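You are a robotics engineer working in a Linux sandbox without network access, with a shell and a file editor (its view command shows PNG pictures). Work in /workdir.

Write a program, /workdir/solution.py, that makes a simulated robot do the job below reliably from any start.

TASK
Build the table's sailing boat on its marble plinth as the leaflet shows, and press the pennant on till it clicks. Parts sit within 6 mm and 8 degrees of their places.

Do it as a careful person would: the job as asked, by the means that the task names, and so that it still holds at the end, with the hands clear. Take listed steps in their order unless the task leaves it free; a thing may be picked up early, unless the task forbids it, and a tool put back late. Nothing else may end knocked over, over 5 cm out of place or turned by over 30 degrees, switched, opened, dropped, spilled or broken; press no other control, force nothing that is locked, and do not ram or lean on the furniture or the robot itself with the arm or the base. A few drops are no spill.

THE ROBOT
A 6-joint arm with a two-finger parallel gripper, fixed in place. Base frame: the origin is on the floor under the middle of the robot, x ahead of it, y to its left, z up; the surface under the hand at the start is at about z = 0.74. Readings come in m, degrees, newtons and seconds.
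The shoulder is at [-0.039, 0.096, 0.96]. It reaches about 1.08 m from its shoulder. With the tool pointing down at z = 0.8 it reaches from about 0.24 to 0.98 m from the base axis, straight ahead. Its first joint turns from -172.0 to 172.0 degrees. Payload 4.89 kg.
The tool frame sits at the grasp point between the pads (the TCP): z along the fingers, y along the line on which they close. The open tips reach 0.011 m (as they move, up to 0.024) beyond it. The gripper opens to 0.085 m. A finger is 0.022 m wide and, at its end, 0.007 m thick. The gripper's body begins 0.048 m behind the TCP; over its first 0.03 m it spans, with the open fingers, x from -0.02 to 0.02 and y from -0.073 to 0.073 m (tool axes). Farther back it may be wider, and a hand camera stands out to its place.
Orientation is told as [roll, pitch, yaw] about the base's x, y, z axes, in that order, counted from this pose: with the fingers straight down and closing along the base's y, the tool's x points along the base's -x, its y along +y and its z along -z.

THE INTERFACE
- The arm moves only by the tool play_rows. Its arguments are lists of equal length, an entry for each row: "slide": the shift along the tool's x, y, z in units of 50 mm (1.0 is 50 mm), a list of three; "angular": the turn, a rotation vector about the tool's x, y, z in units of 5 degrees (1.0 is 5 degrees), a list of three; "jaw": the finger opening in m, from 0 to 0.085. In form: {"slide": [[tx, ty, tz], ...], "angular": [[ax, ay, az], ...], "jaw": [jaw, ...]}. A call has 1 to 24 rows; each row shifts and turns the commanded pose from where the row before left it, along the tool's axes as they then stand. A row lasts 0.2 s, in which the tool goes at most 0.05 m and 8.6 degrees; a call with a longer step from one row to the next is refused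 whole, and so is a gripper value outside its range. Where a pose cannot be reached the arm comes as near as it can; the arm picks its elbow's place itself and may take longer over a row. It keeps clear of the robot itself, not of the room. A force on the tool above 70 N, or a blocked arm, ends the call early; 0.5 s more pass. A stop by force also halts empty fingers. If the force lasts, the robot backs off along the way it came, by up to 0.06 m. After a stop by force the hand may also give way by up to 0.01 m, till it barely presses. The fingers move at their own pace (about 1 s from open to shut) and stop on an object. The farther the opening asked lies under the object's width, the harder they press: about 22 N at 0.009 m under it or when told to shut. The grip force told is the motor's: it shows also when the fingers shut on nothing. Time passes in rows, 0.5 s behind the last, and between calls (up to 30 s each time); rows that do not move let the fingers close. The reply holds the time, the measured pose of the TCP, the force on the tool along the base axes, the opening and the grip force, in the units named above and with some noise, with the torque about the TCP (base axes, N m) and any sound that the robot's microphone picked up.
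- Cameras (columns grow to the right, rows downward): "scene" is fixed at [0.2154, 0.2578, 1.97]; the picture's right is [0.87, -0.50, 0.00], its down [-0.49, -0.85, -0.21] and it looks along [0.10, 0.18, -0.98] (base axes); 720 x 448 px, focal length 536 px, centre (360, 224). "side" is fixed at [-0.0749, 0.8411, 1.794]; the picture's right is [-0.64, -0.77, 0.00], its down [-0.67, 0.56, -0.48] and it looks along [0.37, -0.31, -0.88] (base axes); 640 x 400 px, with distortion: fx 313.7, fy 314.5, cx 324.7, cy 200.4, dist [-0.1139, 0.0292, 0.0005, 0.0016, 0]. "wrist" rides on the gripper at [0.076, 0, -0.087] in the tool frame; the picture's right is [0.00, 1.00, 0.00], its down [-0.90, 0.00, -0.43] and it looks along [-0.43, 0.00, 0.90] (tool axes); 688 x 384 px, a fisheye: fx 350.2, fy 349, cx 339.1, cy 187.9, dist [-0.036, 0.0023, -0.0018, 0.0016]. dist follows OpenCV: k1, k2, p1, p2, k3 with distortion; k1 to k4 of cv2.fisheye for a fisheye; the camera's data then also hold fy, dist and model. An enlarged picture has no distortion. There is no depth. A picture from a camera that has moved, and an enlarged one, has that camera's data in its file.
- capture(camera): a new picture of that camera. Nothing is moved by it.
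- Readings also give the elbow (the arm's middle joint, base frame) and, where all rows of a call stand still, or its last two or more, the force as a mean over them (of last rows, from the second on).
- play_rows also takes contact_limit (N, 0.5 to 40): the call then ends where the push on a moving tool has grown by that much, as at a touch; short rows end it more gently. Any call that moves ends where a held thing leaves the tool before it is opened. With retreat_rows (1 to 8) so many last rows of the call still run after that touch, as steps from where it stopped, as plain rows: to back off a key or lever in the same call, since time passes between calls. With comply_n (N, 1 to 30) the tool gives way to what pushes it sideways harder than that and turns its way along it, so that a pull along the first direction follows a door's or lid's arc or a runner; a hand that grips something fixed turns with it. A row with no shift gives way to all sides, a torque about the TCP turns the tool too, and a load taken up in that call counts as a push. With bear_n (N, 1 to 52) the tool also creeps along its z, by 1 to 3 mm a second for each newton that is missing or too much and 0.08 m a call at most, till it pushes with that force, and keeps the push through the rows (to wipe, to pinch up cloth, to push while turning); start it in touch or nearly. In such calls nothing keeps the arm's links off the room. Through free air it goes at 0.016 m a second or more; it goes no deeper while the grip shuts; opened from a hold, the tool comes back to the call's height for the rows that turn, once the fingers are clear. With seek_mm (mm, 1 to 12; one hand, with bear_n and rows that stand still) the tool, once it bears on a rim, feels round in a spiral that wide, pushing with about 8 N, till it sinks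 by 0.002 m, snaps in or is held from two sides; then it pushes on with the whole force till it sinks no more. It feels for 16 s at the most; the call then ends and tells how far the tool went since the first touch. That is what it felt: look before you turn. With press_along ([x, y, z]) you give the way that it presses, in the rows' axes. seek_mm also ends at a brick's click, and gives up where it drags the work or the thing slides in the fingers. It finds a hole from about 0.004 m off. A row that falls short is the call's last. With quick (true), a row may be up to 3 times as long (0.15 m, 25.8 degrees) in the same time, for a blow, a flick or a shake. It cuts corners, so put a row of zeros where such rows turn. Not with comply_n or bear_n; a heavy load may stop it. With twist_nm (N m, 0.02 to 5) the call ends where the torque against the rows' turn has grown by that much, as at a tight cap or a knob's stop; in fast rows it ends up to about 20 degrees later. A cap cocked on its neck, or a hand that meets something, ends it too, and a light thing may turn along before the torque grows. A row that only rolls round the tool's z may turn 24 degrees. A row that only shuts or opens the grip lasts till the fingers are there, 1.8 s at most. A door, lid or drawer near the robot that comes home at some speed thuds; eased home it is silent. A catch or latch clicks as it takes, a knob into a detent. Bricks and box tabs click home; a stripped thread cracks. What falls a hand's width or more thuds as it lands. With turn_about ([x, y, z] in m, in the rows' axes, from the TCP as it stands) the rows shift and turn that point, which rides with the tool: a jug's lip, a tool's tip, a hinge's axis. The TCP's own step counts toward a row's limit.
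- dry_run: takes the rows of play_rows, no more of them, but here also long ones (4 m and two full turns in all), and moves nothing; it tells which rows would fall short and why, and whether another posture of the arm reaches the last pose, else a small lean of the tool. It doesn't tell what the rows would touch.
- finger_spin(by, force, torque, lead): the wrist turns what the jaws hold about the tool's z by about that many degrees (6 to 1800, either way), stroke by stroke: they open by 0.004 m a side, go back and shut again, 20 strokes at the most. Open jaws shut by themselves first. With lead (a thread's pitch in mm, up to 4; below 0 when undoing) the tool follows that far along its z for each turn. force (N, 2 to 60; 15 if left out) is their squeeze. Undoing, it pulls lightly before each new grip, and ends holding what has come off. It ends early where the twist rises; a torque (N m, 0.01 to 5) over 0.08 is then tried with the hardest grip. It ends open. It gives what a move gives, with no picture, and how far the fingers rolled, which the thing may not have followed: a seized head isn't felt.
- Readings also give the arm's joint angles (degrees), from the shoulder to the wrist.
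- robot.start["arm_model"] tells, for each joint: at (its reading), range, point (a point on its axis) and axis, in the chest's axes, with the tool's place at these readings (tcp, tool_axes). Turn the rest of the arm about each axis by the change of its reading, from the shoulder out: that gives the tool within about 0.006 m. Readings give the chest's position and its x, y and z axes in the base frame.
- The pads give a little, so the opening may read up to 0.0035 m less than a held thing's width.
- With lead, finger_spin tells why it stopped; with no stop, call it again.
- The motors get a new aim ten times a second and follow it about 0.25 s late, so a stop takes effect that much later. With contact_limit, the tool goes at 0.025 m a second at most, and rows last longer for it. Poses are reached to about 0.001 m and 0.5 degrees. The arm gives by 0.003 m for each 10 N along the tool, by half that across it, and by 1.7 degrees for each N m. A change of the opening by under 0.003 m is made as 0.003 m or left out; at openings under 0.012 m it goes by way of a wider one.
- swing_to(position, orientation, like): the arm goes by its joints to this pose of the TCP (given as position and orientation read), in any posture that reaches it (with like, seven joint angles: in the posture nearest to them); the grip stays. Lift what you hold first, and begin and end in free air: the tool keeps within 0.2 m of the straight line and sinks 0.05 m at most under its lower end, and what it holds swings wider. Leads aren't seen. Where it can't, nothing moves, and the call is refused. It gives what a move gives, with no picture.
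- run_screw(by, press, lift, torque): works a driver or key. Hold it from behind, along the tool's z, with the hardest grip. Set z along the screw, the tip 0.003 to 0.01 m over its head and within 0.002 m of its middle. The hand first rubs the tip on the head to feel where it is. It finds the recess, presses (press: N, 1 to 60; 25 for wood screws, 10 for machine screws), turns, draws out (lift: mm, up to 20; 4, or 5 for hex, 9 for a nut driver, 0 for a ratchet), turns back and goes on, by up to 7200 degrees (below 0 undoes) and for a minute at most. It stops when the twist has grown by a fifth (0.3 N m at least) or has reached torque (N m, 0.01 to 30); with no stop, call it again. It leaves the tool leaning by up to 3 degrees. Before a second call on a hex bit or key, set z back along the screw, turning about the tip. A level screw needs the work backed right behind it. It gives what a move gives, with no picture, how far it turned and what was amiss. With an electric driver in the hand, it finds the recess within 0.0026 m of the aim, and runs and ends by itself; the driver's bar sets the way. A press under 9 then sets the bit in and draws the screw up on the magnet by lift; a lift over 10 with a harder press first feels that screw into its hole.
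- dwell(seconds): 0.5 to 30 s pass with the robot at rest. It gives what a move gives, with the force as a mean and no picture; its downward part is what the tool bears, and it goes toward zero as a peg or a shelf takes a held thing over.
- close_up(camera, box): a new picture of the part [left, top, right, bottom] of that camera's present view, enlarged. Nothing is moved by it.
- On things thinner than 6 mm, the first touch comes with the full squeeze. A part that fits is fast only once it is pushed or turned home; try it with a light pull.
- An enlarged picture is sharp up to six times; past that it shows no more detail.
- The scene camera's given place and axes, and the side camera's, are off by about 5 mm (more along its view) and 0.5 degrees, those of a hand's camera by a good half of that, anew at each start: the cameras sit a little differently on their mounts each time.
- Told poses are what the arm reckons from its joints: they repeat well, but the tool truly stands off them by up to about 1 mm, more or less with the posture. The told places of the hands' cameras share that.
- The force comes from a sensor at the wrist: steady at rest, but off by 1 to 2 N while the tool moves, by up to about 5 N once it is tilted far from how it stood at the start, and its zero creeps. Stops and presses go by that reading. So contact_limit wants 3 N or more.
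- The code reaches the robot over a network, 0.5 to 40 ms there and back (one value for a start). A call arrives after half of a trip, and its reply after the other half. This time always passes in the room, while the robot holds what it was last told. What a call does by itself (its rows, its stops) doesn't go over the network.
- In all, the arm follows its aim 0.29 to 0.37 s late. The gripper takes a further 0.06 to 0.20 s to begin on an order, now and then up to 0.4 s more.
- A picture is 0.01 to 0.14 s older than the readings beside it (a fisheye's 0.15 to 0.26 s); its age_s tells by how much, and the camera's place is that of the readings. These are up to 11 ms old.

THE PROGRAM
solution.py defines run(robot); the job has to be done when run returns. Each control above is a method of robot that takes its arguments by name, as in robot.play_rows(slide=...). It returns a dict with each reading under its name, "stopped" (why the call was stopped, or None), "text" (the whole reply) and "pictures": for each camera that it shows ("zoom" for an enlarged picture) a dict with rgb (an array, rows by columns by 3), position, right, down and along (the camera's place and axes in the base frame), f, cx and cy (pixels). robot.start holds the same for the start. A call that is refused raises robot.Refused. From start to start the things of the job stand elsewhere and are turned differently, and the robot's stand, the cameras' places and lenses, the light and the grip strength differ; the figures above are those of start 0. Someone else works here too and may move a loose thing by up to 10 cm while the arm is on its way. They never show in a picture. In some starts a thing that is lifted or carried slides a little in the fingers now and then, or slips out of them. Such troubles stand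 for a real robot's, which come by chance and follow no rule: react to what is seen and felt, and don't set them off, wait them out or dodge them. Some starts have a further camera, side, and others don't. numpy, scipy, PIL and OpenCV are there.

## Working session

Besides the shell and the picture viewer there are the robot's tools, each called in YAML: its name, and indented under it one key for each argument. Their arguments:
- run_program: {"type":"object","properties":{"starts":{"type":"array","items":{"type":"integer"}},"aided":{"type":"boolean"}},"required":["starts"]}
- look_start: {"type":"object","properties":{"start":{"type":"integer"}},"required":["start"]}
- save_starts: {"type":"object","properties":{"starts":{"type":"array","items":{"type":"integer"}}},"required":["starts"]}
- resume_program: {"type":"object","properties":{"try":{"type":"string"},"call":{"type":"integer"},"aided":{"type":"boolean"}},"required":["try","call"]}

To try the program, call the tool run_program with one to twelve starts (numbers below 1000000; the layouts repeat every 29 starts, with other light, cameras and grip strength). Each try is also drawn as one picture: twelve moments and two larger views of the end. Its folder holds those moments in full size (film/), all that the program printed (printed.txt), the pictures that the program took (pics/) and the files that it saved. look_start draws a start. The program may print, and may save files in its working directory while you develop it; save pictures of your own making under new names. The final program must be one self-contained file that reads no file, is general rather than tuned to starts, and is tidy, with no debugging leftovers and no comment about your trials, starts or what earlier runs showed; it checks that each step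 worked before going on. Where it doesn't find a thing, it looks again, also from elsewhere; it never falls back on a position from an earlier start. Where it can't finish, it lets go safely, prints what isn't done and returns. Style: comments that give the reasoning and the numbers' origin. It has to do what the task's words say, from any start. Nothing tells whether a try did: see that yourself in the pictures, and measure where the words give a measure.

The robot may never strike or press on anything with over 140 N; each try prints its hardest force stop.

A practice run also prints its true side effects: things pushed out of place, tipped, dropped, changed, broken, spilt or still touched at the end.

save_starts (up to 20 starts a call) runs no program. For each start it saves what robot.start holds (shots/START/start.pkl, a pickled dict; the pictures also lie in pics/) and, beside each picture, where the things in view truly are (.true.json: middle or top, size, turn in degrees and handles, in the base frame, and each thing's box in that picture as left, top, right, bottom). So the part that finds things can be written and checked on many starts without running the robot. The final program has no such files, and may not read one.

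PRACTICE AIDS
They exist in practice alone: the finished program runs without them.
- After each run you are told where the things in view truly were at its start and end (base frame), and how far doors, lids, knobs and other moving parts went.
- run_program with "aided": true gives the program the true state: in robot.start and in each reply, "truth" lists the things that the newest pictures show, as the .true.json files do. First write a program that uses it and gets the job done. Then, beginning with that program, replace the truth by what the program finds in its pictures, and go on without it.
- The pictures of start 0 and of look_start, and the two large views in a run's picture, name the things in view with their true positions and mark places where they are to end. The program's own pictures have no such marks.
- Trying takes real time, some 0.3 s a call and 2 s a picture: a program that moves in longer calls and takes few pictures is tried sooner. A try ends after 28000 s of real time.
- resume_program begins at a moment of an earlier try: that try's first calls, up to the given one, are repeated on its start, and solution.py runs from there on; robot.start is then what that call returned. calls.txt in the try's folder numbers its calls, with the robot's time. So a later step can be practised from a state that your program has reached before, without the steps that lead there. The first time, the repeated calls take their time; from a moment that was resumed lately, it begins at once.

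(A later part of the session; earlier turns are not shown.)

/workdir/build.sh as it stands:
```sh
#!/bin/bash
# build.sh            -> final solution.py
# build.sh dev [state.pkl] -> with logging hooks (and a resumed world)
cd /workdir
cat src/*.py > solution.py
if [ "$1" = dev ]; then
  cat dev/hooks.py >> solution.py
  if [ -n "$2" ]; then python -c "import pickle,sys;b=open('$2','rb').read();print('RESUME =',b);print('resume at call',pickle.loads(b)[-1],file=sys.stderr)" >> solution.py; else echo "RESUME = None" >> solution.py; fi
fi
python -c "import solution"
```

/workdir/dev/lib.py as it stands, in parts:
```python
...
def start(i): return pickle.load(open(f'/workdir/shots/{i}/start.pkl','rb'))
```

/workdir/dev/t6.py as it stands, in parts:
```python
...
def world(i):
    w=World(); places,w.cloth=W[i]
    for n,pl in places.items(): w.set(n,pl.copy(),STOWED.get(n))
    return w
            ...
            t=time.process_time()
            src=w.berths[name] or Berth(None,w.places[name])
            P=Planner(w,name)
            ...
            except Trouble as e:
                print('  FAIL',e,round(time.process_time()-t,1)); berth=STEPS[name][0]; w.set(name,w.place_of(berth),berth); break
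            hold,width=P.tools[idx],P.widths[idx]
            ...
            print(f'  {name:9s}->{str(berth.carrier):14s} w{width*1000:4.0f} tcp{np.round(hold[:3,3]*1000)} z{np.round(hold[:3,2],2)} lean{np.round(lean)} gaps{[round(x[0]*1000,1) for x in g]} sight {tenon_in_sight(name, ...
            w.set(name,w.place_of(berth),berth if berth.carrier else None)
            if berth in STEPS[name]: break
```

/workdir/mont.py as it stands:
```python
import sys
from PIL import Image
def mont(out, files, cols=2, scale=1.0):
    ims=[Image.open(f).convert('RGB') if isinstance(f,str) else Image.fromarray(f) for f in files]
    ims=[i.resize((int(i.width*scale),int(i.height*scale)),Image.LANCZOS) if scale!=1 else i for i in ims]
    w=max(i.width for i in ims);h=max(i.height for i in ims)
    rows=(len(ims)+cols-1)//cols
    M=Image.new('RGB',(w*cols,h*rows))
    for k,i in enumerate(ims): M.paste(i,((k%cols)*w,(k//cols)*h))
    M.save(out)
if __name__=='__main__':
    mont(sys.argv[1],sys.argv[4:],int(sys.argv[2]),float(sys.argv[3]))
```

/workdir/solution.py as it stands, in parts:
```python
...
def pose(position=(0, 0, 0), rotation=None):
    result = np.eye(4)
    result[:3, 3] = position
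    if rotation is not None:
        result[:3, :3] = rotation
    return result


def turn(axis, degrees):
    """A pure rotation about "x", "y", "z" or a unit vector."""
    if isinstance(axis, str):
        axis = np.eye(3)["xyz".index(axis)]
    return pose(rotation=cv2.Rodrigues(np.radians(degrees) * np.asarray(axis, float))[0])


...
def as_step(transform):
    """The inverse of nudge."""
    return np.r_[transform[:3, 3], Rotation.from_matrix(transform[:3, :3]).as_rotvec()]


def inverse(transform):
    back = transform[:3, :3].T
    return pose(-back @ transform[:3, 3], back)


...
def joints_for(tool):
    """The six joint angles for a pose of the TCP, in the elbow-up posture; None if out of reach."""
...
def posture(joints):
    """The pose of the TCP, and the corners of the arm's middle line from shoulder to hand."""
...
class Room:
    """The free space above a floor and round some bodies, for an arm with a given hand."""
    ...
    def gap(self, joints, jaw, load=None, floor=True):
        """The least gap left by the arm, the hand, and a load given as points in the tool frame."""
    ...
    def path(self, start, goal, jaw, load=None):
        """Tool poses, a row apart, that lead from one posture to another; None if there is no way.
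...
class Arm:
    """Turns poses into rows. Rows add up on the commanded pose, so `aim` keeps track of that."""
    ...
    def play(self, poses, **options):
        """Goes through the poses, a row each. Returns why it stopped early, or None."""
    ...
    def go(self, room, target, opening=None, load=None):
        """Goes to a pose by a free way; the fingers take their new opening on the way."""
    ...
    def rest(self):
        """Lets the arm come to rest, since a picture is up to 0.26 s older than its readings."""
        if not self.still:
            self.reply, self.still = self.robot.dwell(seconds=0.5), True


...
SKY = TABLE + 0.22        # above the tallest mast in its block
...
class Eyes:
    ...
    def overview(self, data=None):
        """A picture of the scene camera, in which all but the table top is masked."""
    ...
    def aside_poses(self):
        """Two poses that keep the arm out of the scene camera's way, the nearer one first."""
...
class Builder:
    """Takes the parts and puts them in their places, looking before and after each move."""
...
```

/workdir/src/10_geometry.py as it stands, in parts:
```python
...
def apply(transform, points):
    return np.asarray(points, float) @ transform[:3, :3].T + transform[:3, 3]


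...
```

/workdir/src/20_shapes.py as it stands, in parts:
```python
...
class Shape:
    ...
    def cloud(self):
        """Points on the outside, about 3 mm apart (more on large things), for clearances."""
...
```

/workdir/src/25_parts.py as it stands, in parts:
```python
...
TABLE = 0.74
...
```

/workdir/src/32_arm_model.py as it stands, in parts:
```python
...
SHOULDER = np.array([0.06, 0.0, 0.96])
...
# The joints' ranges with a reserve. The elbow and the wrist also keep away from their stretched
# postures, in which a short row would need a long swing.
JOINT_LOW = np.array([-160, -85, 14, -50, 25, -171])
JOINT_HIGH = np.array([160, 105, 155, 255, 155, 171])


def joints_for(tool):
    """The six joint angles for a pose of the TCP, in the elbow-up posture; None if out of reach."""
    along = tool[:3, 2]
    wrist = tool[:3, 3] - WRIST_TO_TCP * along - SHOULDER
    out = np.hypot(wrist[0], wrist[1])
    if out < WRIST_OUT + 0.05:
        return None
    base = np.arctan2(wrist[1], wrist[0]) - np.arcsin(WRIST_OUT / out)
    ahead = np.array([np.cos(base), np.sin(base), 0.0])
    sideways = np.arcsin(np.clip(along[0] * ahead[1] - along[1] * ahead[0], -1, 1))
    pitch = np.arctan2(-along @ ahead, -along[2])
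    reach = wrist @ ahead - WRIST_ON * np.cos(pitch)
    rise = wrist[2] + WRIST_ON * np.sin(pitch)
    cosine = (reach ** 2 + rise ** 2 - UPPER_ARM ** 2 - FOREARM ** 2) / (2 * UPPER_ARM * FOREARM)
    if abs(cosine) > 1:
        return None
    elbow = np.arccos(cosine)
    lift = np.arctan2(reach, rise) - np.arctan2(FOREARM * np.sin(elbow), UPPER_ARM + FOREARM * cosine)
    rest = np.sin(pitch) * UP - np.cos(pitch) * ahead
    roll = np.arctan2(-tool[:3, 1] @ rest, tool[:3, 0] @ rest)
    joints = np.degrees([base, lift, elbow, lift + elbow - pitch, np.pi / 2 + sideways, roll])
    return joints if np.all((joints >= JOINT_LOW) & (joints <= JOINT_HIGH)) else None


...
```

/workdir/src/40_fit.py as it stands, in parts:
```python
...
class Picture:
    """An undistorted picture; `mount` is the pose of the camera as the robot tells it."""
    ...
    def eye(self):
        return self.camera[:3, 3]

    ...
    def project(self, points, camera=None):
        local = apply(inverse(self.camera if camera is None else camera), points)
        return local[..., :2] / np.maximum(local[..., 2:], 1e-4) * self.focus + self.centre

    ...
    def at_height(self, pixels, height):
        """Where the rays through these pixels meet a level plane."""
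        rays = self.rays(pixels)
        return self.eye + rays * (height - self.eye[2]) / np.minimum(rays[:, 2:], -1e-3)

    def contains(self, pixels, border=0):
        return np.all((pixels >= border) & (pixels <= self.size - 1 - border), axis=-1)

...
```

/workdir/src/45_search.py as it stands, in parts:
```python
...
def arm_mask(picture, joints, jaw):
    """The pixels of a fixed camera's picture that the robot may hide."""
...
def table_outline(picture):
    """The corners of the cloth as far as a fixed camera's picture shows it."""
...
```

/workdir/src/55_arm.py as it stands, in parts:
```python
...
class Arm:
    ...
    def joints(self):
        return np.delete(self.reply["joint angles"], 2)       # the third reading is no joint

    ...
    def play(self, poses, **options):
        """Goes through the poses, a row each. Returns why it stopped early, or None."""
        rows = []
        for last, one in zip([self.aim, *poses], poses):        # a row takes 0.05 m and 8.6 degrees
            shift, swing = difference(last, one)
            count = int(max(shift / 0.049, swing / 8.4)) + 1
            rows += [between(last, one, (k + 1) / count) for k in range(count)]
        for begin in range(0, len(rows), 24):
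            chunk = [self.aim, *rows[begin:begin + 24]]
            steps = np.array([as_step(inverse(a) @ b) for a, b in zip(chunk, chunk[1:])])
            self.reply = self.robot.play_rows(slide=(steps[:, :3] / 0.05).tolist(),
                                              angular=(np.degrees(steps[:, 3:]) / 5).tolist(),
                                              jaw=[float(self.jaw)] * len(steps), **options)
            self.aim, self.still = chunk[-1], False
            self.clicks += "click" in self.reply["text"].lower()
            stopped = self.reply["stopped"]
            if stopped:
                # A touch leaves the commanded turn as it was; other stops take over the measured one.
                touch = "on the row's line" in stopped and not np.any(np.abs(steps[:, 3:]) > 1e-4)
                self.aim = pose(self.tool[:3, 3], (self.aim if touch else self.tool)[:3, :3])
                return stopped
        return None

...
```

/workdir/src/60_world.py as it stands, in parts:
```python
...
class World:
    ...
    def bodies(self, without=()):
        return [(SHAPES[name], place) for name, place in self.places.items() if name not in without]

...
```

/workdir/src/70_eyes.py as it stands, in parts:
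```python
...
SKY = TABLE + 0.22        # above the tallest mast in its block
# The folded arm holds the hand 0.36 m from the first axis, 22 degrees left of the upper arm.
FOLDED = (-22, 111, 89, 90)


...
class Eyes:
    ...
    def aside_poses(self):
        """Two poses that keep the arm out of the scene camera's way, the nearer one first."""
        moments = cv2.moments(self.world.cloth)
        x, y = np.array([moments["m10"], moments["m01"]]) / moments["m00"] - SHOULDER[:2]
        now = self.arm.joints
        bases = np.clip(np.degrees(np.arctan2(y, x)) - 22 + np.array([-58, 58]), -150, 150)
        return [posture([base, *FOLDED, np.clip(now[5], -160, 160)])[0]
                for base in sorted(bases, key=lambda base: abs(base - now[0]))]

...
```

```bash
cd /workdir && sed -n 1,64p dev/x0.py
```

```text
import numpy as np, pickle, time
from scipy.spatial.transform import Rotation as Rot
R0=np.diag([-1.,1,-1])
def pose_of(r):
    T=np.eye(4); T[:3,:3]=Rot.from_euler('xyz',r['orientation'],degrees=True).as_matrix()@R0; T[:3,3]=r['position']; return T
CAM=np.eye(4); CAM[:3,:3]=np.array([[0,1,0],[-0.9029,0,-0.4298],[-0.4298,0,0.9029]]).T; CAM[:3,3]=[0.0765,0,-0.0862]
def ik(T):
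    z=T[:3,2]; W=T[:3,3]-0.2421*z-np.array([0.06,0,0.96])
    q1=np.arctan2(W[1],W[0])-np.arcsin(0.134/np.hypot(W[0],W[1]))
    e=np.array([np.cos(q1),np.sin(q1),0]); n=np.array([-e[1],e[0],0])
    d=-np.arcsin(z@n); ph=np.arctan2(-z@e,-z[2])
    a=W@e-0.1*np.cos(ph); b=W[2]+0.1*np.sin(ph)
    c=(a*a+b*b-.425**2-.392**2)/(2*.425*.392)
    if abs(c)>1: return None
    q3=np.arccos(c); q2=np.arctan2(a,b)-np.arctan2(.392*np.sin(q3),.425+.392*c)
    u=np.cos(ph)*e-np.sin(ph)*np.array([0,0,1.])
    x0=-u; y0=np.cross(z,x0)
    q6=np.arctan2(T[:3,0]@y0,T[:3,0]@x0)
    return np.degrees([q1,q2,q3,q2+q3-ph,np.pi/2+d,q6])
def fk(q):
    q1,q2,q3,q4,q5,q6=np.radians(q)
    e=np.array([np.cos(q1),np.sin(q1),0]); n=np.array([-e[1],e[0],0]); k=np.array([0,0,1.])
    ph=q2+q3-q4; d=q5-np.pi/2
    u=np.cos(ph)*e-np.sin(ph)*k
    W=np.array([.06,0,.96])+.134*n+.425*(np.sin(q2)*e+np.cos(q2)*k)+.392*(np.sin(q2+q3)*e+np.cos(q2+q3)*k)+.1*u
    z=-(np.cos(ph)*k+np.sin(ph)*e)*np.cos(d)-n*np.sin(d)
    x0=-u;y0=np.cross(z,x0); x=np.cos(q6)*x0+np.sin(q6)*y0
    T=np.eye(4);T[:3,0]=x;T[:3,1]=np.cross(z,x);T[:3,2]=z;T[:3,3]=W+.2421*z
    return T
class A:
    def __init__(s,robot):
        s.robot=robot; s.r=robot.start; s.jaw=0.085; s.n=0
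    @property
    def T(s): return pose_of(s.r)
    def play(s,Ts,**kw):
        cur=s.T; sl=[];an=[]
        for T in Ts:
            D=np.linalg.inv(cur)@T; sl.append((D[:3,3]/.05).tolist()); an.append((Rot.from_matrix(D[:3,:3]).as_rotvec(degrees=True)/5).tolist()); cur=T
        for i in range(0,len(sl),24):
            s.r=s.robot.play_rows(slide=sl[i:i+24],angular=an[i:i+24],jaw=[s.jaw]*len(sl[i:i+24]),**kw)
            if s.r['stopped']: print('STOP',s.r['stopped']); break
    def line(s,T,step=.04,ang=7,**kw):
        A_=s.T; rv=Rot.from_matrix(A_[:3,:3].T@T[:3,:3]).as_rotvec()
        n=int(max(1,np.ceil(np.linalg.norm(T[:3,3]-A_[:3,3])/step),np.ceil(np.degrees(np.linalg.norm(rv))/ang)))
        Ts=[]
        for t in np.arange(1,n+1)/n:
            M=np.eye(4);M[:3,:3]=A_[:3,:3]@Rot.from_rotvec(rv*t).as_matrix();M[:3,3]=A_[:3,3]*(1-t)+T[:3,3]*t;Ts.append(M)
        s.play(Ts,**kw)
    def joint(s,T):
        qa=ik(s.T);qb=ik(T); n=1
        while True:
            Ts=[fk(qa+(qb-qa)*t) for t in np.arange(n+1)/n]
            if all(np.linalg.norm(a[:3,3]-b[:3,3])<.045 and Rot.from_matrix(a[:3,:3].T@b[:3,:3]).magnitude()<.14 for a,b in zip(Ts,Ts[1:])): break
            n+=1
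        s.play(Ts[1:])
    def go(s,T,h=1.06):
        a=s.T.copy(); b=T.copy()
        if a[2,3]<h-.01:
            a[2,3]=h
            while ik(a) is None or ik(a)[2]<15: a[:2,3]*=.98
            s.line(a)
        b[2,3]=max(h,b[2,3])
        while ik(b) is None or ik(b)[2]<15: b[:2,3]*=.98
        s.joint(b); s.line(T)
```

```bash
cd /workdir && cp solution.py /tmp/keep.py && cat src/*.py > solution.py && cat >> solution.py <<'EOF'
def run(robot):
    b=Builder(robot); b.eyes.overview(robot.start["pictures"]["scene"])
    a=b.eyes.aside_poses()[0]; print(joints_for(a))
    rows=Room([],SKY).path(b.arm.joints,joints_for(a),.085)
    for r in rows: print(joints_for(r).round(1), r[:3,3].round(3))
    b.arm.play(rows); print(b.arm.reply)
    b.arm.rest(); print(b.arm.reply['text'])
EOF
```

```text
(no output)
```

run_program:
  starts: [0]
  aided: true

```text
start 0: the program ran to its end; ended at 3 s after 2 calls; force stops 0; side effects: none; picture: runs/010_start0/film.png
truly, at the start (base frame, m): boat hull middle [0.327, 0.724, 0.771], turned 126.0 degrees; blue cabin middle [0.787, 0.045, 0.75], turned -19.0 degrees; red lifebuoy middle [0.023, 0.821, 0.745], turned -62.0 degrees; steering wheel middle [0.055, 0.67, 0.748], turned 14.0 degrees; boat rudder middle [0.67, 0.378, 0.746], turned -53.0 degrees; blue mizzen sail middle [0.242, 0.52, 0.816], turned -34.0 degrees; orange jib sail middle [0.656, 0.205, 0.83], turned -33.0 degrees; white main sail middle [0.265, 0.589, 0.846], turned -34.0 degrees; red pennant middle [0.647, 0.128, 0.781], turned -33.0 degrees; sail block middle [0.238, 0.565, 0.755], turned -34.0 degrees; marble plinth middle [0.428, 0.428, 0.763], turned -45.0 degrees
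truly, at the end (base frame, m): boat hull middle [0.327, 0.724, 0.771], turned 126.0 degrees; blue cabin middle [0.787, 0.045, 0.75], turned -19.0 degrees; red lifebuoy middle [0.023, 0.821, 0.745], turned -62.0 degrees; steering wheel middle [0.055, 0.67, 0.748], turned 14.0 degrees; boat rudder middle [0.67, 0.378, 0.746], turned -53.0 degrees; blue mizzen sail middle [0.242, 0.52, 0.816], turned -34.0 degrees; orange jib sail middle [0.656, 0.205, 0.83], turned -33.0 degrees; white main sail middle [0.265, 0.589, 0.846], turned -34.0 degrees; red pennant middle [0.647, 0.128, 0.781], turned -33.0 degrees; sail block middle [0.238, 0.565, 0.755], turned -34.0 degrees
0.0], [0.0, 0.0, 1.0]]", 'time': 1.9, 'position': [0.0573, 0.3975, 1.0835], 'orientation': [0.0, 0.1, 24.8], 'contact_force': [0.4, 0.2, -0.4], 'wrist_torque': [-0.02, 0.05, -0.01], 'grip_width': 0.0851, 'grip_force': 0.0, 'joint angles': [70.6, -15.7, 0.0, 112.1, 96.3, 90.0, 45.9], 'elbow': [0.0151, -0.1058, 1.369], 'out of reach, approached as far as the arm can': "row 6 (row 6: the arm would meet the robot's body; short by 0.029 m and 3.0 degrees)", "joints allow a turn about the tool's z of": [130.0, -220.0], 'chest position': [-0.0001, -0.0001, 0.9599], 'chest axes': [[1.0, 0.0001, 0.0], [-0.0001, 1.0, 0.0], [0.0, 0.0, 1.0]], 'truth': [{'name': 'boat hull', 'centre': [0.327, 0.724, 0.771], 'size': [0.32, 0.058, 0.062], 'yaw': 126.0, 'tilt': 0, 'foot_top_z': [0.74, 0.802]}, {'name': 'blue cabin', 'centre': [0.787, 0.045, 0.75], 'size': [0.078, 0.036, 0.02], 'yaw': -19.0, 'tilt': 0, 'foot_top_z': [0.74, 0.76]}, {'name': 'red lifebuoy', 'centre': [0.023, 0.821, 0.745], 'size': [0.036, 0.036, 0.011], 'yaw': -62.0, 'tilt': 0, 'foot_top_z': [0.74, 0.751]}, {'name': 'steering wheel', 'centre': [0.055, 0.67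, 0.748], 'size': [0.016, 0.032, 0.062], 'yaw': 14.0, 'tilt': 90, 'foot_top_z': [0.74, 0.756]}, {'name': 'boat rudder', 'centre': [0.67, 0.378, 0.746], 'size': [0.054, 0.012, 0.043], 'yaw': -53.0, 'tilt': 90, 'foot_top_z': [0.74, 0.752]}, {'name': 'blue mizzen sail', 'centre': [0.242, 0.52, 0.816], 'size': [0.07, 0.011, 0.137], 'yaw': -34.0, 'tilt': 1, 'foot_top_z': [0.747, 0.885]}, {'name': 'orange jib sail', 'centre': [0.656, 0.205, 0.83], 'size': [0.102, 0.008, 0.165], 'yaw': -33.0, 'tilt': 2, 'foot_top_z': [0.745, 0.914]}, {'name': 'white main sail', 'centre': [0.265, 0.589, 0.846], 'size': [0.106, 0.011, 0.2], 'yaw': -34.0, 'tilt': 2, 'foot_top_z': [0.744, 0.948]}, {'name': 'red pennant', 'centre': [0.647, 0.128, 0.781], 'size': [0.05, 0.015, 0.022], 'yaw': -33.0, 'tilt': 0, 'foot_top_z': [0.77, 0.792]}, {'name': 'sail block', 'centre': [0.238, 0.565, 0.755], 'size': [0.17, 0.12, 0.03], 'yaw': -34.0, 'tilt': 0, 'foot_top_z': [0.74, 0.77]}], 'pictures': {}}
time: 2.9
position: [0.0573, 0.3978, 1.0835]
orientation: [0.0, 0.0, 24.8]
contact_force: [0.1, 0.4, -0.2]
mean force: [0.25, 0.2, -0.15]
wrist_torque: [-0.05, 0.01, 0.0]
grip_width: 0.0851
grip_force: 0.1
joint angles: [70.7, -15.7, 0.0, 112.1, 96.4, 90.0, 45.9]
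elbow: [0.0151, -0.1058, 1.369]
chest position: [-0.0001, -0.0001, 0.9599]
chest axes: [[1.0, 0.0, 0.0], [0.0, 1.0, 0.0], [0.0, 0.0, 1.0]]
```

```bash
cd /workdir && head -12 runs/010_start0/printed.txt | cut -c1-900; ls runs/010_start0/film; python mont.py v/a.png 2 1 start0/pics/000_side.png shots/1/pics/000_side.png shots/3/pics/000_side.png shots/6/pics/000_side.png
```

```text
[ 84.2982268 -22.        111.         89.         90.         46.       ]
[ 50.5  -6.1 113.6 107.5  90.   46. ] [0.229 0.416 1.023]
[ 55.1  -8.2 113.2 105.   90.   46. ] [0.189 0.419 1.037]
[ 59.7 -10.4 112.9 102.4  90.   46. ] [0.149 0.418 1.051]
[ 64.4 -12.6 112.5  99.9  90.   46. ] [0.109 0.413 1.065]
[ 69.2 -14.9 112.1  97.3  90.   46. ] [0.07  0.403 1.079]
[ 74.  -17.2 111.8  94.6  90.   46. ] [0.032 0.388 1.092]
[ 78.9 -19.5 111.4  91.9  90.   46. ] [-0.004  0.369  1.105]
[ 83.9 -21.8 111.   89.2  90.   46. ] [-0.038  0.346  1.118]
[ 84.3 -22.  111.   89.   90.   46. ] [-0.04   0.344  1.119]
{'stopped': None, 'text': "time: 1.9\nposition: [0.0573, 0.3975, 1.0835]\norientation: [0.0, 0.1, 24.8]\ncontact_force: [0.4, 0.2, -0.4]\nwrist_torque: [-0.02, 0.05, -0.01]\ngrip_width: 0.0851\ngrip_force: 0.0\njoint angles: [70.6, -15.7, 0.0, 112.1, 96.3, 90.0, 45.9]\nelbow: [0.0151, -0.1058, 1.369]\nout of reach, approached as far as the arm can: row 6 (row 6: the arm would meet the robot's body; short by 0.029 m and 3.0 degrees)\njoints allow a turn about the tool's z of: [130.0, -220.0]\nchest position: [-0.0001, -0.0001, 0.9599]\nchest axes: [[1.0, 0.0001, 0.0], [-0.0001, 1.0, 0.0], [0.0, 0.0, 1.0]]", 'time': 1.9, 'position': [0.0573, 0.3975, 1.0835], 'orientation': [0.0, 0.1, 24.8], 'contact_force': [0.4, 0.2, -0.4], 'wrist_torque': [-0.02, 0.05, -0.01], 'grip_width': 0.0851, 'grip_force': 0.0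, 'joint angles': [70.6, -15.7, 0.0, 112.1, 96.3, 90.0, 45.9], 'elbow': [0.0151, -0.1058, 
time: 2.9
00_0s.png
01_0s.png
02_0s.png
03_0s.png
04_0s.png
05_0s.png
06_3s.png
07_3s.png
08_3s.png
09_3s.png
10_3s.png
11_3s.png
```

View /workdir/runs/010_start0/film.png

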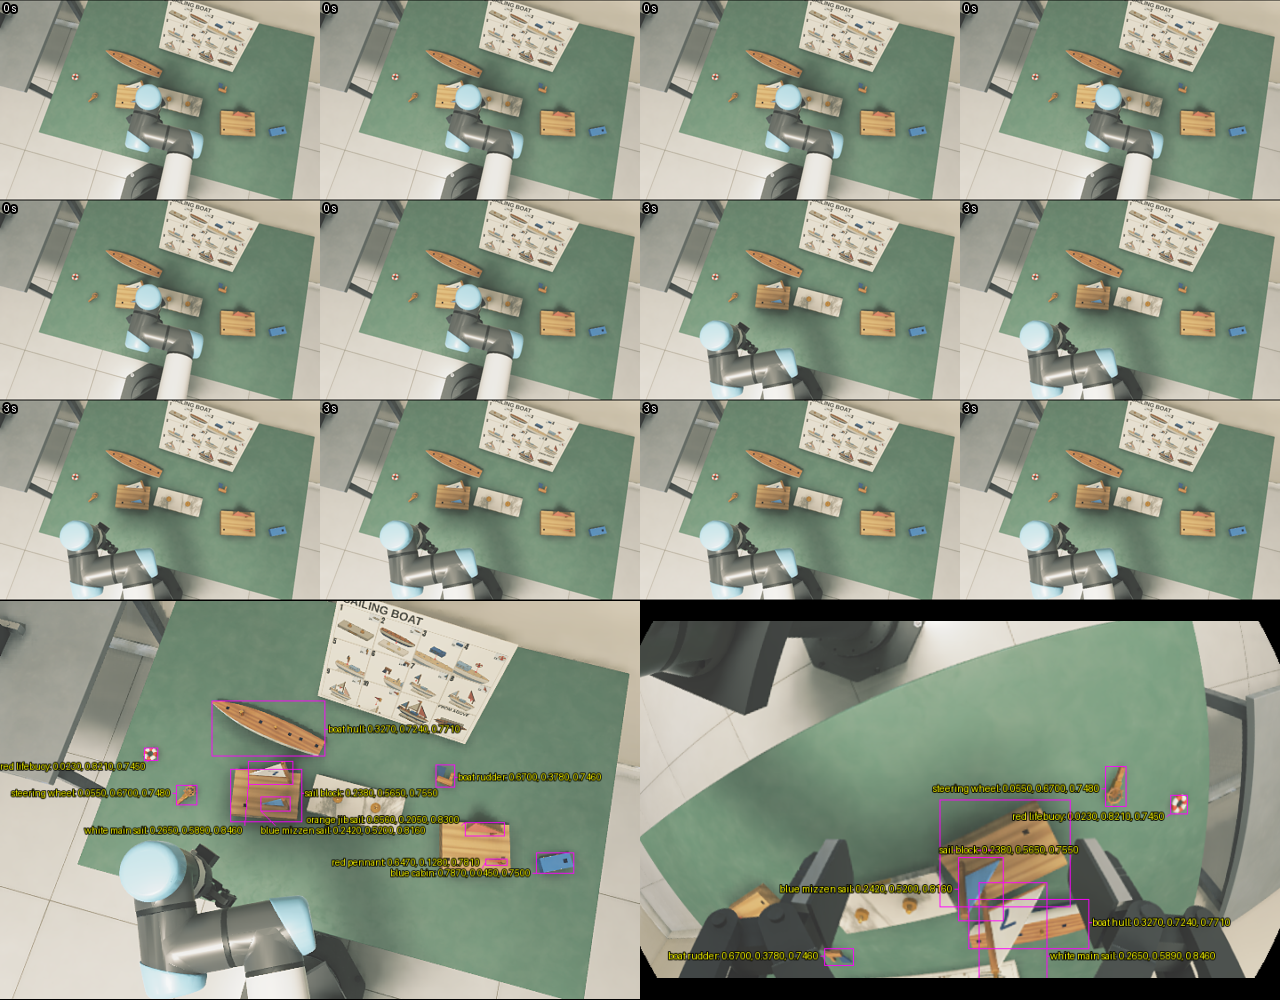

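```bash
cd /workdir && cat src/*.py > solution.py && cat >> solution.py <<'EOF'
def run(robot):
    import re
    arm=Arm(robot)
    arm.go(Room([],SKY),posture([0,0,90,90,90,0])[0])
    def probe(js):
        P=[arm.aim]+[posture(j)[0] for j in js]
        steps=np.array([as_step(inverse(a)@b) for a,b in zip(P,P[1:])])
        r=robot.dry_run(slide=(steps[:,:3]/.05).tolist(),angular=(np.degrees(steps[:,3:])/5).tolist(),jaw=[.085]*len(steps))
        return r['text']
    first=True
    for j2 in (-40,-30,-22,-15,-10,-5,0,10,20,35,50,70):
        for sg in (1,-1):
            j3=min(100,110-j2)
            js=[[0,j2*t,90+(j3-90)*t,90+(j2+j3-90)*t,90,0] for t in (.5,1)]+[[sg*7.5*k,j2,j3,j2+j3,90,0] for k in range(1,23)]
            t=probe(js)
            if first: print(t); first=False
            m=re.findall(r'row (\d+)',t)
            print(j2,sg,(int(m[0])-2)*7.5 if m else None,t[:140].replace('\n',' '))
EOF
```

```text
(no output)
```

run_program:
  starts: [0]
  aided: true

```text
start 0: the program ran to its end; ended at 3 s after 25 calls; force stops 0; side effects: none; picture: runs/011_start0/film.png
truly, at the start (base frame, m): boat hull middle [0.327, 0.724, 0.771], turned 126.0 degrees; blue cabin middle [0.787, 0.045, 0.75], turned -19.0 degrees; red lifebuoy middle [0.023, 0.821, 0.745], turned -62.0 degrees; steering wheel middle [0.055, 0.67, 0.748], turned 14.0 degrees; boat rudder middle [0.67, 0.378, 0.746], turned -53.0 degrees; blue mizzen sail middle [0.242, 0.52, 0.816], turned -34.0 degrees; orange jib sail middle [0.656, 0.205, 0.83], turned -33.0 degrees; white main sail middle [0.265, 0.589, 0.846], turned -34.0 degrees; red pennant middle [0.647, 0.128, 0.781], turned -33.0 degrees; sail block middle [0.238, 0.565, 0.755],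 turned -34.0 degrees; marble plinth middle [0.428, 0.428, 0.763], turned -45.0 degrees
truly, at the end (base frame, m): boat hull middle [0.327, 0.724, 0.771], turned 126.0 degrees; blue cabin middle [0.787, 0.045, 0.75], turned -19.0 degrees; red lifebuoy middle [0.023, 0.821, 0.745], turned -62.0 degrees; steering wheel middle [0.055, 0.67, 0.748], turned 14.0 degrees; boat rudder middle [0.67, 0.378, 0.746], turned -53.0 degrees; blue mizzen sail middle [0.242, 0.52, 0.816], turned -34.0 degrees; orange jib sail middle [0.656, 0.205, 0.83], turned -33.0 degrees; white main sail middle [0.265, 0.589, 0.846], turned -34.0 degrees; red pennant middle [0.647, 0.128, 0.781], turned -33.0 degrees; fittings block middle [0.63, 0.181, 0.76], turned -33.0 degrees
 the robot's body; short by 0.045 m and 7.0 degrees; another
-10 1 90.0 would fall short: row 14, 15, 16, 17, 18, 19, 20, 21, 22, 23, 24 (row 14: the arm would meet the robot's body; short by 0.013 m and 2.0 degr
-10 -1 112.5 would fall short: row 17, 18, 19, 20, 21, 22, 23, 24 (row 17: the arm would meet the robot's body; short by 0.025 m and 3.0 degrees; another
-5 1 105.0 would fall short: row 16, 17, 18, 19, 20, 21, 22, 23, 24 (row 16: the arm would meet the robot's body; short by 0.028 m and 3.0 degrees; ano
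-5 -1 120.0 would fall short: row 18, 19, 20, 21, 22, 23, 24 (row 18: the arm would meet the robot's body; short by 0.043 m and 5.0 degrees; another pos
0 1 120.0 would fall short: row 18, 19, 20, 21, 22, 23, 24 (row 18: the arm would meet the robot's body; short by 0.048 m and 6.0 degrees; another pos
0 -1 120.0 would fall short: row 18, 19, 20, 21, 22, 23, 24 (row 18: the arm would meet the robot's body; short by 0.047 m and 6.0 degrees; another pos
10 1 127.5 would fall short: row 19, 20, 21, 22, 23, 24 (row 19: the arm would meet the robot's body; short by 0.03 m and 3.0 degrees; no clear posture
10 -1 120.0 would fall short: row 18, 19, 20, 21, 22, 23, 24 (row 18: the arm would meet the robot's body; short by 0.053 m and 6.0 degrees; another pos
20 1 127.5 would fall short: row 19, 20, 21, 22, 23, 24 (row 19: the arm would meet the robot's body; short by 0.021 m and 2.0 degrees; another posture
20 -1 112.5 would fall short: row 17, 18, 19, 20, 21, 22, 23, 24 (row 17: the arm would meet the robot's body; short by 0.044 m and 4.0 degrees; another
35 1 127.5 would fall short: row 19, 20, 21, 22, 23, 24 (row 19: the arm would meet the robot's body; short by 0.036 m and 3.0 degrees; no clear postur
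35 -1 120.0 would fall short: row 18, 19, 20, 21, 22, 23, 24 (row 18: the arm would meet the robot's body; short by 0.084 m and 7.0 degrees; no clear po
50 1 127.5 would fall short: row 19, 20, 21, 22, 23, 24 (row 19: the arm would meet the robot's body; short by 0.051 m and 3.0 degrees; no clear postur
50 -1 135.0 would fall short: row 20, 21, 22, 23, 24 (row 20: the arm would meet the robot's body; short by 0.082 m and 6.0 degrees; no clear posture re
70 1 127.5 would fall short: row 19, 20, 21, 22, 23, 24 (row 19: the arm would meet the robot's body; short by 0.069 m and 4.0 degrees; no clear postur
70 -1 157.5 would fall short: row 23, 24 (row 23: the arm would meet the robot's body; short by 0.115 m and 8.0 degrees; no clear posture reaches the la
```

```bash
cd /workdir && cat runs/011_start0/printed.txt | cut -c1-700
```

```text
would fall short: row 6, 7, 8, 9, 10, 11, 12, 13, 14, 15, 16, 17, 18, 19, 20, 21, 22, 23, 24 (row 6: the arm would meet the robot's body; short by 0.01 m and 3.0 degrees; no clear posture reaches the last pose from here; it does with the tool turned by [8.0, -13.0, 0.0] degrees about the base axes)
-40 1 30.0 would fall short: row 6, 7, 8, 9, 10, 11, 12, 13, 14, 15, 16, 17, 18, 19, 20, 21, 22, 23, 24 (row 6: the arm would meet the robot's body; sh
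-40 -1 135.0 would fall short: row 20, 21, 22, 23, 24 (row 20: the arm would meet the robot's body; short by 0.026 m and 7.0 degrees; no clear posture re
-30 1 37.5 would fall short: row 7, 8, 9, 10, 11, 12, 13, 14, 15, 16, 17, 18, 19, 20, 21, 22, 23, 24 (row 7: the arm would meet the robot's body; short
-30 -1 97.5 would fall short: row 15, 16, 17, 18, 19, 20, 21, 22, 23, 24 (row 15: the arm would meet the robot's body; short by 0.037 m and 7.0 degrees;
-22 1 37.5 would fall short: row 7, 8, 9, 10, 11, 12, 13, 14, 15, 16, 17, 18, 19, 20, 21, 22, 23, 24 (row 7: the arm would meet the robot's body; short
-22 -1 105.0 would fall short: row 16, 17, 18, 19, 20, 21, 22, 23, 24 (row 16: the arm would meet the robot's body; short by 0.044 m and 7.0 degrees; ano
-15 1 75.0 would fall short: row 12, 13, 14, 15, 16, 17, 18, 19, 20, 21, 22, 23, 24 (row 12: the arm would meet the robot's body; short by 0.02 m and 3
-15 -1 112.5 would fall short: row 17, 18, 19, 20, 21, 22, 23, 24 (row 17: the arm would meet the robot's body; short by 0.045 m and 7.0 degrees; another
-10 1 90.0 would fall short: row 14, 15, 16, 17, 18, 19, 20, 21, 22, 23, 24 (row 14: the arm would meet the robot's body; short by 0.013 m and 2.0 degr
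-10 -1 112.5 would fall short: row 17, 18, 19, 20, 21, 22, 23, 24 (row 17: the arm would meet the robot's body; short by 0.025 m and 3.0 degrees; another
-5 1 105.0 would fall short: row 16, 17, 18, 19, 20, 21, 22, 23, 24 (row 16: the arm would meet the robot's body; short by 0.028 m and 3.0 degrees; ano
-5 -1 120.0 would fall short: row 18, 19, 20, 21, 22, 23, 24 (row 18: the arm would meet the robot's body; short by 0.043 m and 5.0 degrees; another pos
0 1 120.0 would fall short: row 18, 19, 20, 21, 22, 23, 24 (row 18: the arm would meet the robot's body; short by 0.048 m and 6.0 degrees; another pos
0 -1 120.0 would fall short: row 18, 19, 20, 21, 22, 23, 24 (row 18: the arm would meet the robot's body; short by 0.047 m and 6.0 degrees; another pos
10 1 127.5 would fall short: row 19, 20, 21, 22, 23, 24 (row 19: the arm would meet the robot's body; short by 0.03 m and 3.0 degrees; no clear posture
10 -1 120.0 would fall short: row 18, 19, 20, 21, 22, 23, 24 (row 18: the arm would meet the robot's body; short by 0.053 m and 6.0 degrees; another pos
20 1 127.5 would fall short: row 19, 20, 21, 22, 23, 24 (row 19: the arm would meet the robot's body; short by 0.021 m and 2.0 degrees; another posture
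20 -1 112.5 would fall short: row 17, 18, 19, 20, 21, 22, 23, 24 (row 17: the arm would meet the robot's body; short by 0.044 m and 4.0 degrees; another
35 1 127.5 would fall short: row 19, 20, 21, 22, 23, 24 (row 19: the arm would meet the robot's body; short by 0.036 m and 3.0 degrees; no clear postur
35 -1 120.0 would fall short: row 18, 19, 20, 21, 22, 23, 24 (row 18: the arm would meet the robot's body; short by 0.084 m and 7.0 degrees; no clear po
50 1 127.5 would fall short: row 19, 20, 21, 22, 23, 24 (row 19: the arm would meet the robot's body; short by 0.051 m and 3.0 degrees; no clear postur
50 -1 135.0 would fall short: row 20, 21, 22, 23, 24 (row 20: the arm would meet the robot's body; short by 0.082 m and 6.0 degrees; no clear posture re
70 1 127.5 would fall short: row 19, 20, 21, 22, 23, 24 (row 19: the arm would meet the robot's body; short by 0.069 m and 4.0 degrees; no clear postur
70 -1 157.5 would fall short: row 23, 24 (row 23: the arm would meet the robot's body; short by 0.115 m and 8.0 degrees; no clear posture reaches the la
```

```bash
cd /workdir/dev && cat > /tmp/d.py <<'EOF'
import sys; sys.path.insert(0,'/workdir/dev')
from t6 import *
print(posture([0,3,95,98,90,0])[0][:3,3])
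for i in range(20):
    s=start(i); w=world(i); p=Picture(s['pictures']['scene']); p.hidden=arm_mask(p,np.delete(s['joint angles'],2),.085)
    tb=p.at_height(table_outline(p),TABLE)[:,:2].astype(np.float32); m=cv2.moments(tb); c=np.array([m['m10'],m['m01']])/m['m00']-SHOULDER[:2]
    b=np.degrees(np.arctan2(c[1],c[0])); pl=w.places['plinth'][:2,3]-SHOULDER[:2]
    pts=np.vstack([apply(x,sh.cloud[::10]) for sh,x in w.bodies()]); px=p.project(pts); px=px[p.contains(px)].astype(int)
    out=[]
    for off in (-85,-75,-65,25,35,45):
        mk=arm_mask(p,[np.clip(b+off,-88,116),3,95,98,90,0],.085)
        d=cv2.distanceTransform((~mk).astype(np.uint8),cv2.DIST_L2,3)[px[:,1],px[:,0]].min()*(p.eye[2]-TABLE)/p.focus
        out.append(min(999,int(d*1000)))
    ang=np.degrees(np.arctan2(pts[:,1],pts[:,0]-.06))
    print(i,round(b),np.round(s['joint angles'][:2]),out,round(ang.min()),round(ang.max()))
EOF
python /tmp/d.py
```

```text
[0.57  0.134 1.088]Traceback (most recent call last):
  File "/tmp/d.py", line 5, in <module>
    s=start(i); w=world(i); p=Picture(s['pictures']['scene']); p.hidden=arm_mask(p,np.delete(s['joint angles'],2),.085)
                  ~~~~~^^^
  File "/workdir/dev/t6.py", line 6, in world
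    for n,pl in places.items(): w.set(n,pl.copy(),STOWED.get(n))
                                ~~~~~^^^^^^^^^^^^^^^^^^^^^^^^^^^
TypeError: World.set() takes 3 positional arguments but 4 were given
```

```bash
cd /workdir/dev && sed -i 's/for n,pl in places.items(): w.set(n,pl.copy(),STOWED.get(n))/for n in ["leaflet","plinth",*SPARE_X,*STEPS]: w.set(n,places[n].copy())/; s/w.set(name,w.place_of(berth),berth); break/w.set(name,w.place_of(berth)); break/; s/w.set(name,w.place_of(berth),berth if berth.carrier else None)/w.set(name,w.place_of(berth))/; s/src=w.berths\[name\] or Berth(None,w.places\[name\])/src=w.berth_now(name)/' t6.py && python /tmp/d.py
```

```text
[0.57  0.134 1.088]
0 48 [46. -4.] [291, 177, 26, 0, 0, 51] 1 94
1 43 [43.  2.] [999, 999, 269, 49, 195, 999] 9 75
2 53 [0. 7.] [179, 188, 206, 20, 137, 247] 13 96
3 69 [62. 12.] [332, 332, 335, 214, 335, 380] 38 98
4 53 [17.  2.] [364, 335, 219, 171, 283, 386] 10 91
5 51 [-8.  2.] [217, 218, 105, 48, 190, 315] 6 82
6 -25 [-36. -13.] [226, 226, 226, 170, 278, 340] -55 11
7 52 [ 17. -14.] [367, 383, 394, 194, 313, 409] 18 84
8 54 [49.  8.] [282, 282, 245, 169, 211, 282] 19 99
9 47 [ 18. -12.] [220, 206, 51, 0, 88, 222] 3 86
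10 44 [55.  2.] [255, 244, 242, 76, 199, 317] 11 83
11 79 [11.  4.] [367, 359, 310, 422, 422, 422] 36 112
12 41 [-24.  -0.] [359, 294, 183, 9, 128, 247] -3 73
13 12 [42. 14.] [999, 328, 179, 45, 118, 250] -30 49
14 60 [-12.  -0.] [323, 335, 56, 218, 326, 403] 23 87
15 67 [78. 19.] [338, 264, 157, 131, 234, 394] 21 95
16 -30 [-64.  12.] [142, 142, 142, 0, 126, 302] -70 -6
17 51 [40. 11.] [422, 428, 93, 107, 225, 371] 7 86
18 51 [ 35. -15.] [364, 374, 320, 153, 280, 423] 16 86
19 55 [ 54. -10.] [241, 122, 0, 128, 227, 329] 13 87
```

```bash
cd /workdir && python - <<'EOF'
def sub(path,old,new):
    s=open(path).read(); assert s.count(old)==1,(path,old,s.count(old)); open(path,'w').write(s.replace(old,new))
sub('src/32_arm_model.py','''# postures, in which a short row would need a long swing.
JOINT_LOW = np.array([-160, -85, 14, -50, 25, -171])
JOINT_HIGH = np.array([160, 105, 155, 255, 155, 171])
''','''# postures, in which a short row would need a long swing. The first two joints are limited by
# the robot's body behind the shoulder, whose extent was mapped with dry_run.
JOINT_LOW = np.array([-88, -30, 14, -50, 25, -171])
JOINT_HIGH = np.array([118, 105, 155, 255, 155, 171])
''')
sub('src/32_arm_model.py','''    return joints if np.all((joints >= JOINT_LOW) & (joints <= JOINT_HIGH)) else None''',
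'''    if joints[0] > 108 + 3.6 * joints[1]:     # turned left and leaning back, the arm meets the body
        return None
    return joints if np.all((joints >= JOINT_LOW) & (joints <= JOINT_HIGH)) else None''')
sub('src/55_arm.py','''            stopped = self.reply["stopped"]
''','''            stopped = self.reply["stopped"] or ("out of reach" in self.reply["text"] and "fell short")
''')
sub('src/70_eyes.py','''# The folded arm holds the hand 0.36 m from the first axis, 22 degrees left of the upper arm.
FOLDED = (-22, 111, 89, 90)
''','''FOLDED = (3, 95, 98, 90)      # joints two to five for a hand that is drawn in, 0.35 m over the table
''')
sub('src/70_eyes.py','''        bases = np.clip(np.degrees(np.arctan2(y, x)) - 22 + np.array([-58, 58]), -150, 150)
''','''        # The hand stands 15 degrees left of the upper arm, so it comes 60 degrees to either side.
        bases = np.clip(np.degrees(np.arctan2(y, x)) + (-80, 45), JOINT_LOW[0] + 1, JOINT_HIGH[0] - 1)
''')
EOF
cat src/*.py > solution.py && cat >> solution.py <<'EOF'
def run(robot):
    import re
    arm=Arm(robot)
    home=np.array([20,10,90,100,90,0.])
    room=Room([],TABLE)
    arm.go(Room([],SKY),posture(home)[0])
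    def probe(js):
        P=[arm.aim]+[posture(j)[0] for j in js]
        steps=np.array([as_step(inverse(a)@b) for a,b in zip(P,P[1:])])
        r=robot.dry_run(slide=(steps[:,:3]/.05).tolist(),angular=(np.degrees(steps[:,3:])/5).tolist(),jaw=[.085]*len(steps))
        return r['text']
    rng=np.random.default_rng(0); n=0; bad=[]
    while n<400:
        r=rng.uniform(.25,.65) if n%4 else rng.uniform(.65,1.05); a=np.radians(rng.uniform(-75,125))
        T=pose((.06+r*np.cos(a),r*np.sin(a),rng.uniform(.76,1.2)))@turn('z',rng.uniform(0,360))@turn('y',180-rng.uniform(0,63))@turn('z',rng.uniform(0,360))
        j=joints_for(T)
        if j is None or room.gap(j,.085)<.003: continue
        n+=1
        js=[home+(j-home)*t for t in np.arange(1,25)/24]
        t=probe(js); m=re.findall(r'row (\d+)',t)
        if m and 'short' in t:
            k=js[int(m[0])-1]; print(k.round(), posture(k)[0][:3,3].round(2), round(room.gap(k,.085),3), t[t.index('('):][:80]); bad.append(k)
    print(len(bad),t)
EOF
```

```text
(no output)
```

run_program:
  starts: [0]
  aided: true

```text
start 0: the program ran to its end; ended at 6 s after 401 calls; force stops 0; side effects: none; picture: runs/012_start0/film.png
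truly, at the start (base frame, m): boat hull middle [0.327, 0.724, 0.771], turned 126.0 degrees; blue cabin middle [0.787, 0.045, 0.75], turned -19.0 degrees; red lifebuoy middle [0.023, 0.821, 0.745], turned -62.0 degrees; steering wheel middle [0.055, 0.67, 0.748], turned 14.0 degrees; boat rudder middle [0.67, 0.378, 0.746], turned -53.0 degrees; blue mizzen sail middle [0.242, 0.52, 0.816], turned -34.0 degrees; orange jib sail middle [0.656, 0.205, 0.83], turned -33.0 degrees; white main sail middle [0.265, 0.589, 0.846], turned -34.0 degrees; red pennant middle [0.647, 0.128, 0.781], turned -33.0 degrees; sail block middle [0.238, 0.565, 0.755], turned -34.0 degrees; marble plinth middle [0.428, 0.428, 0.763], turned -45.0 degrees
truly, at the end (base frame, m): boat hull middle [0.327, 0.724, 0.771], turned 126.0 degrees; blue cabin middle [0.787, 0.045, 0.75], turned -19.0 degrees; red lifebuoy middle [0.023, 0.821, 0.745], turned -62.0 degrees; steering wheel middle [0.055, 0.67, 0.748], turned 14.0 degrees; boat rudder middle [0.67, 0.378, 0.746], turned -53.0 degrees; blue mizzen sail middle [0.242, 0.52, 0.816], turned -34.0 degrees; orange jib sail middle [0.656, 0.205, 0.83], turned -33.0 degrees; white main sail middle [0.265, 0.589, 0.846], turned -34.0 degrees; red pennant middle [0.647, 0.128, 0.781], turned -33.0 degrees; fittings block middle [0.63, 0.181, 0.76], turned -33.0 degrees; marble plinth middle [0.428, 0.428, 0.763], turned -45.0 degrees; leaflet middle [0.704, 0.646, 0.873], turned -49.0 degrees
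[  -8.   30.  133.  189.  149. -109.] [ 0.52 -0.14  0.89] 0.04 (row 24: the arm would meet the robot's body; short by 0.007 m and 1.0 degrees; 
1 every row is in reach
```

```bash
cd /workdir && cat runs/012_start0/printed.txt | cut -c1-200 | head -80
```

```text
[  -8.   30.  133.  189.  149. -109.] [ 0.52 -0.14  0.89] 0.04 (row 24: the arm would meet the robot's body; short by 0.007 m and 1.0 degrees; 
1 every row is in reach
```

```bash
cd /workdir && sed -i 's/JOINT_HIGH = np.array(\[118, 105, 155, 255, 155, 171\])/JOINT_HIGH = np.array([118, 105, 155, 255, 146, 171])/' src/32_arm_model.py && ./build.sh dev
```

```text
(no output)
```

run_program:
  starts: [0]
  aided: true

```text
start 0: the program ran to its end; ended at 556 s after 362 calls; force stops 0; side effects: none; picture: runs/013_start0/film.png
truly, at the start (base frame, m): boat hull middle [0.327, 0.724, 0.771], turned 126.0 degrees; blue cabin middle [0.787, 0.045, 0.75], turned -19.0 degrees; red lifebuoy middle [0.023, 0.821, 0.745], turned -62.0 degrees; steering wheel middle [0.055, 0.67, 0.748], turned 14.0 degrees; boat rudder middle [0.67, 0.378, 0.746], turned -53.0 degrees; blue mizzen sail middle [0.242, 0.52, 0.816], turned -34.0 degrees; orange jib sail middle [0.656, 0.205, 0.83], turned -33.0 degrees; white main sail middle [0.265, 0.589, 0.846], turned -34.0 degrees; red pennant middle [0.647, 0.128, 0.781], turned -33.0 degrees; sail block middle [0.238, 0.565, 0.755], turned -34.0 degrees; marble plinth middle [0.428, 0.428, 0.763], turned -45.0 degrees
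truly, at the end (base frame, m): boat hull middle [0.435, 0.421, 0.801], turned -45.0 degrees; blue cabin middle [0.43, 0.425, 0.826], turned -47.0 degrees; red lifebuoy middle [0.483, 0.372, 0.822], turned 45.0 degrees; steering wheel middle [0.385, 0.471, 0.825], turned -45.0 degrees; boat rudder middle [0.304, 0.577, 0.745], turned 156.0 degrees; blue mizzen sail middle [-0.043, 0.773, 0.744], turned 100.0 degrees; orange jib sail middle [0.656, 0.205, 0.83], turned -33.0 degrees; white main sail middle [0.097, 0.73, 0.846], turned 17.0 degrees; red pennant middle [0.647, 0.128, 0.781], turned -33.0 degrees; sail block middle [0.098, 0.696, 0.755], turned 17.0 degrees
0.57/1.0, asse 0.49/0.0, asse 0.76/1.0, mizz 0.23/0.6
[353   543]  pick mizzen
[353   543]   route
Trying again, as no hold brings the mizzen to its place.
[353   543]  refresh
[354   543]  presence asse 0.57/1.0, asse 0.49/0.0, asse 0.76/1.0, mizz 0.23/0.6
[354   543]  pick mizzen
[354   543]   route
Trying again, as no hold brings the mizzen to its place.
[354   543]  refresh
[355   543]  presence asse 0.57/1.0, asse 0.50/0.0, asse 0.76/1.0, mizz 0.23/0.6
[355   543]  pick mizzen
[355   543]   route
Trying again, as no hold brings the mizzen to its place.
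[355   543]  refresh
[356   543]  presence asse 0.57/1.0, asse 0.50/0.0, asse 0.76/1.0, mizz 0.23/0.6
[356   543]  pick mizzen
[356   543]   route
Trying again, as no hold brings the mizzen to its place.
[356   543]  refresh
[357   543]  presence asse 0.57/1.0, asse 0.49/0.0, asse 0.76/1.0, mizz 0.23/0.6
[357   543]  pick mizzen
[357   543]   route
Trying again, as no hold brings the mizzen to its place.
[357   543]  refresh
[358   543]  presence asse 0.57/1.0, asse 0.50/0.0, asse 0.76/1.0, mizz 0.23/0.6
[358   543]  pick mizzen
[358   543]   route
Trying again, as no hold brings the mizzen to its place.
[358   543]  refresh
[359   543]  presence asse 0.57/1.0, asse 0.49/0.0, asse 0.76/1.0, mizz 0.23/0.6
[359   543]  pick mizzen
[359   543]   route
Trying again, as no hold brings the mizzen to its place.
[359   543]  refresh
[360   543]  presence asse 0.57/1.0, asse 0.49/0.0, asse 0.76/1.0, mizz 0.23/0.6
[360   543]  pick mizzen
[360   543]   route
Trying again, as no hold brings the mizzen to its place.
[360   543]  refresh
[361   543]  presence asse 0.57/1.0, asse 0.49/0.0, asse 0.76/1.0, mizz 0.23/0.6
[361   543]  pick mizzen
[361   543]   route
Trying again, as no hold brings the mizzen to its place.
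[361   543]  refresh
[362   543]  presence asse 0.57/1.0, asse 0.49/0.0, asse 0.76/1.0, mizz 0.23/0.6
[362   543]  pick mizzen
[362   543]   route
Trying again, as no hold brings the mizzen to its place.
Traceback (most recent call last):
  File "solution.py", line 2093, in run
    try: _run(_Robot(robot))
         ~~~~^^^^^^^^^^^^^^^
  File "solution.py", line 2009, in run
    builder.build(name)
    ~~~~~~~~~~~~~^^^^^^
  File "solution.py", line 2055, in g
    try: r=f(s,*a,**kw)
           ~^^^^^^^^^^^
  File "solution.py", line 1993, in build
    raise Hopeless(f"the {name} would not go in its place")
<run_path>.Hopeless: the mizzen would not go in its place
[362   543] end cpu 68.917888783 pics 82
```

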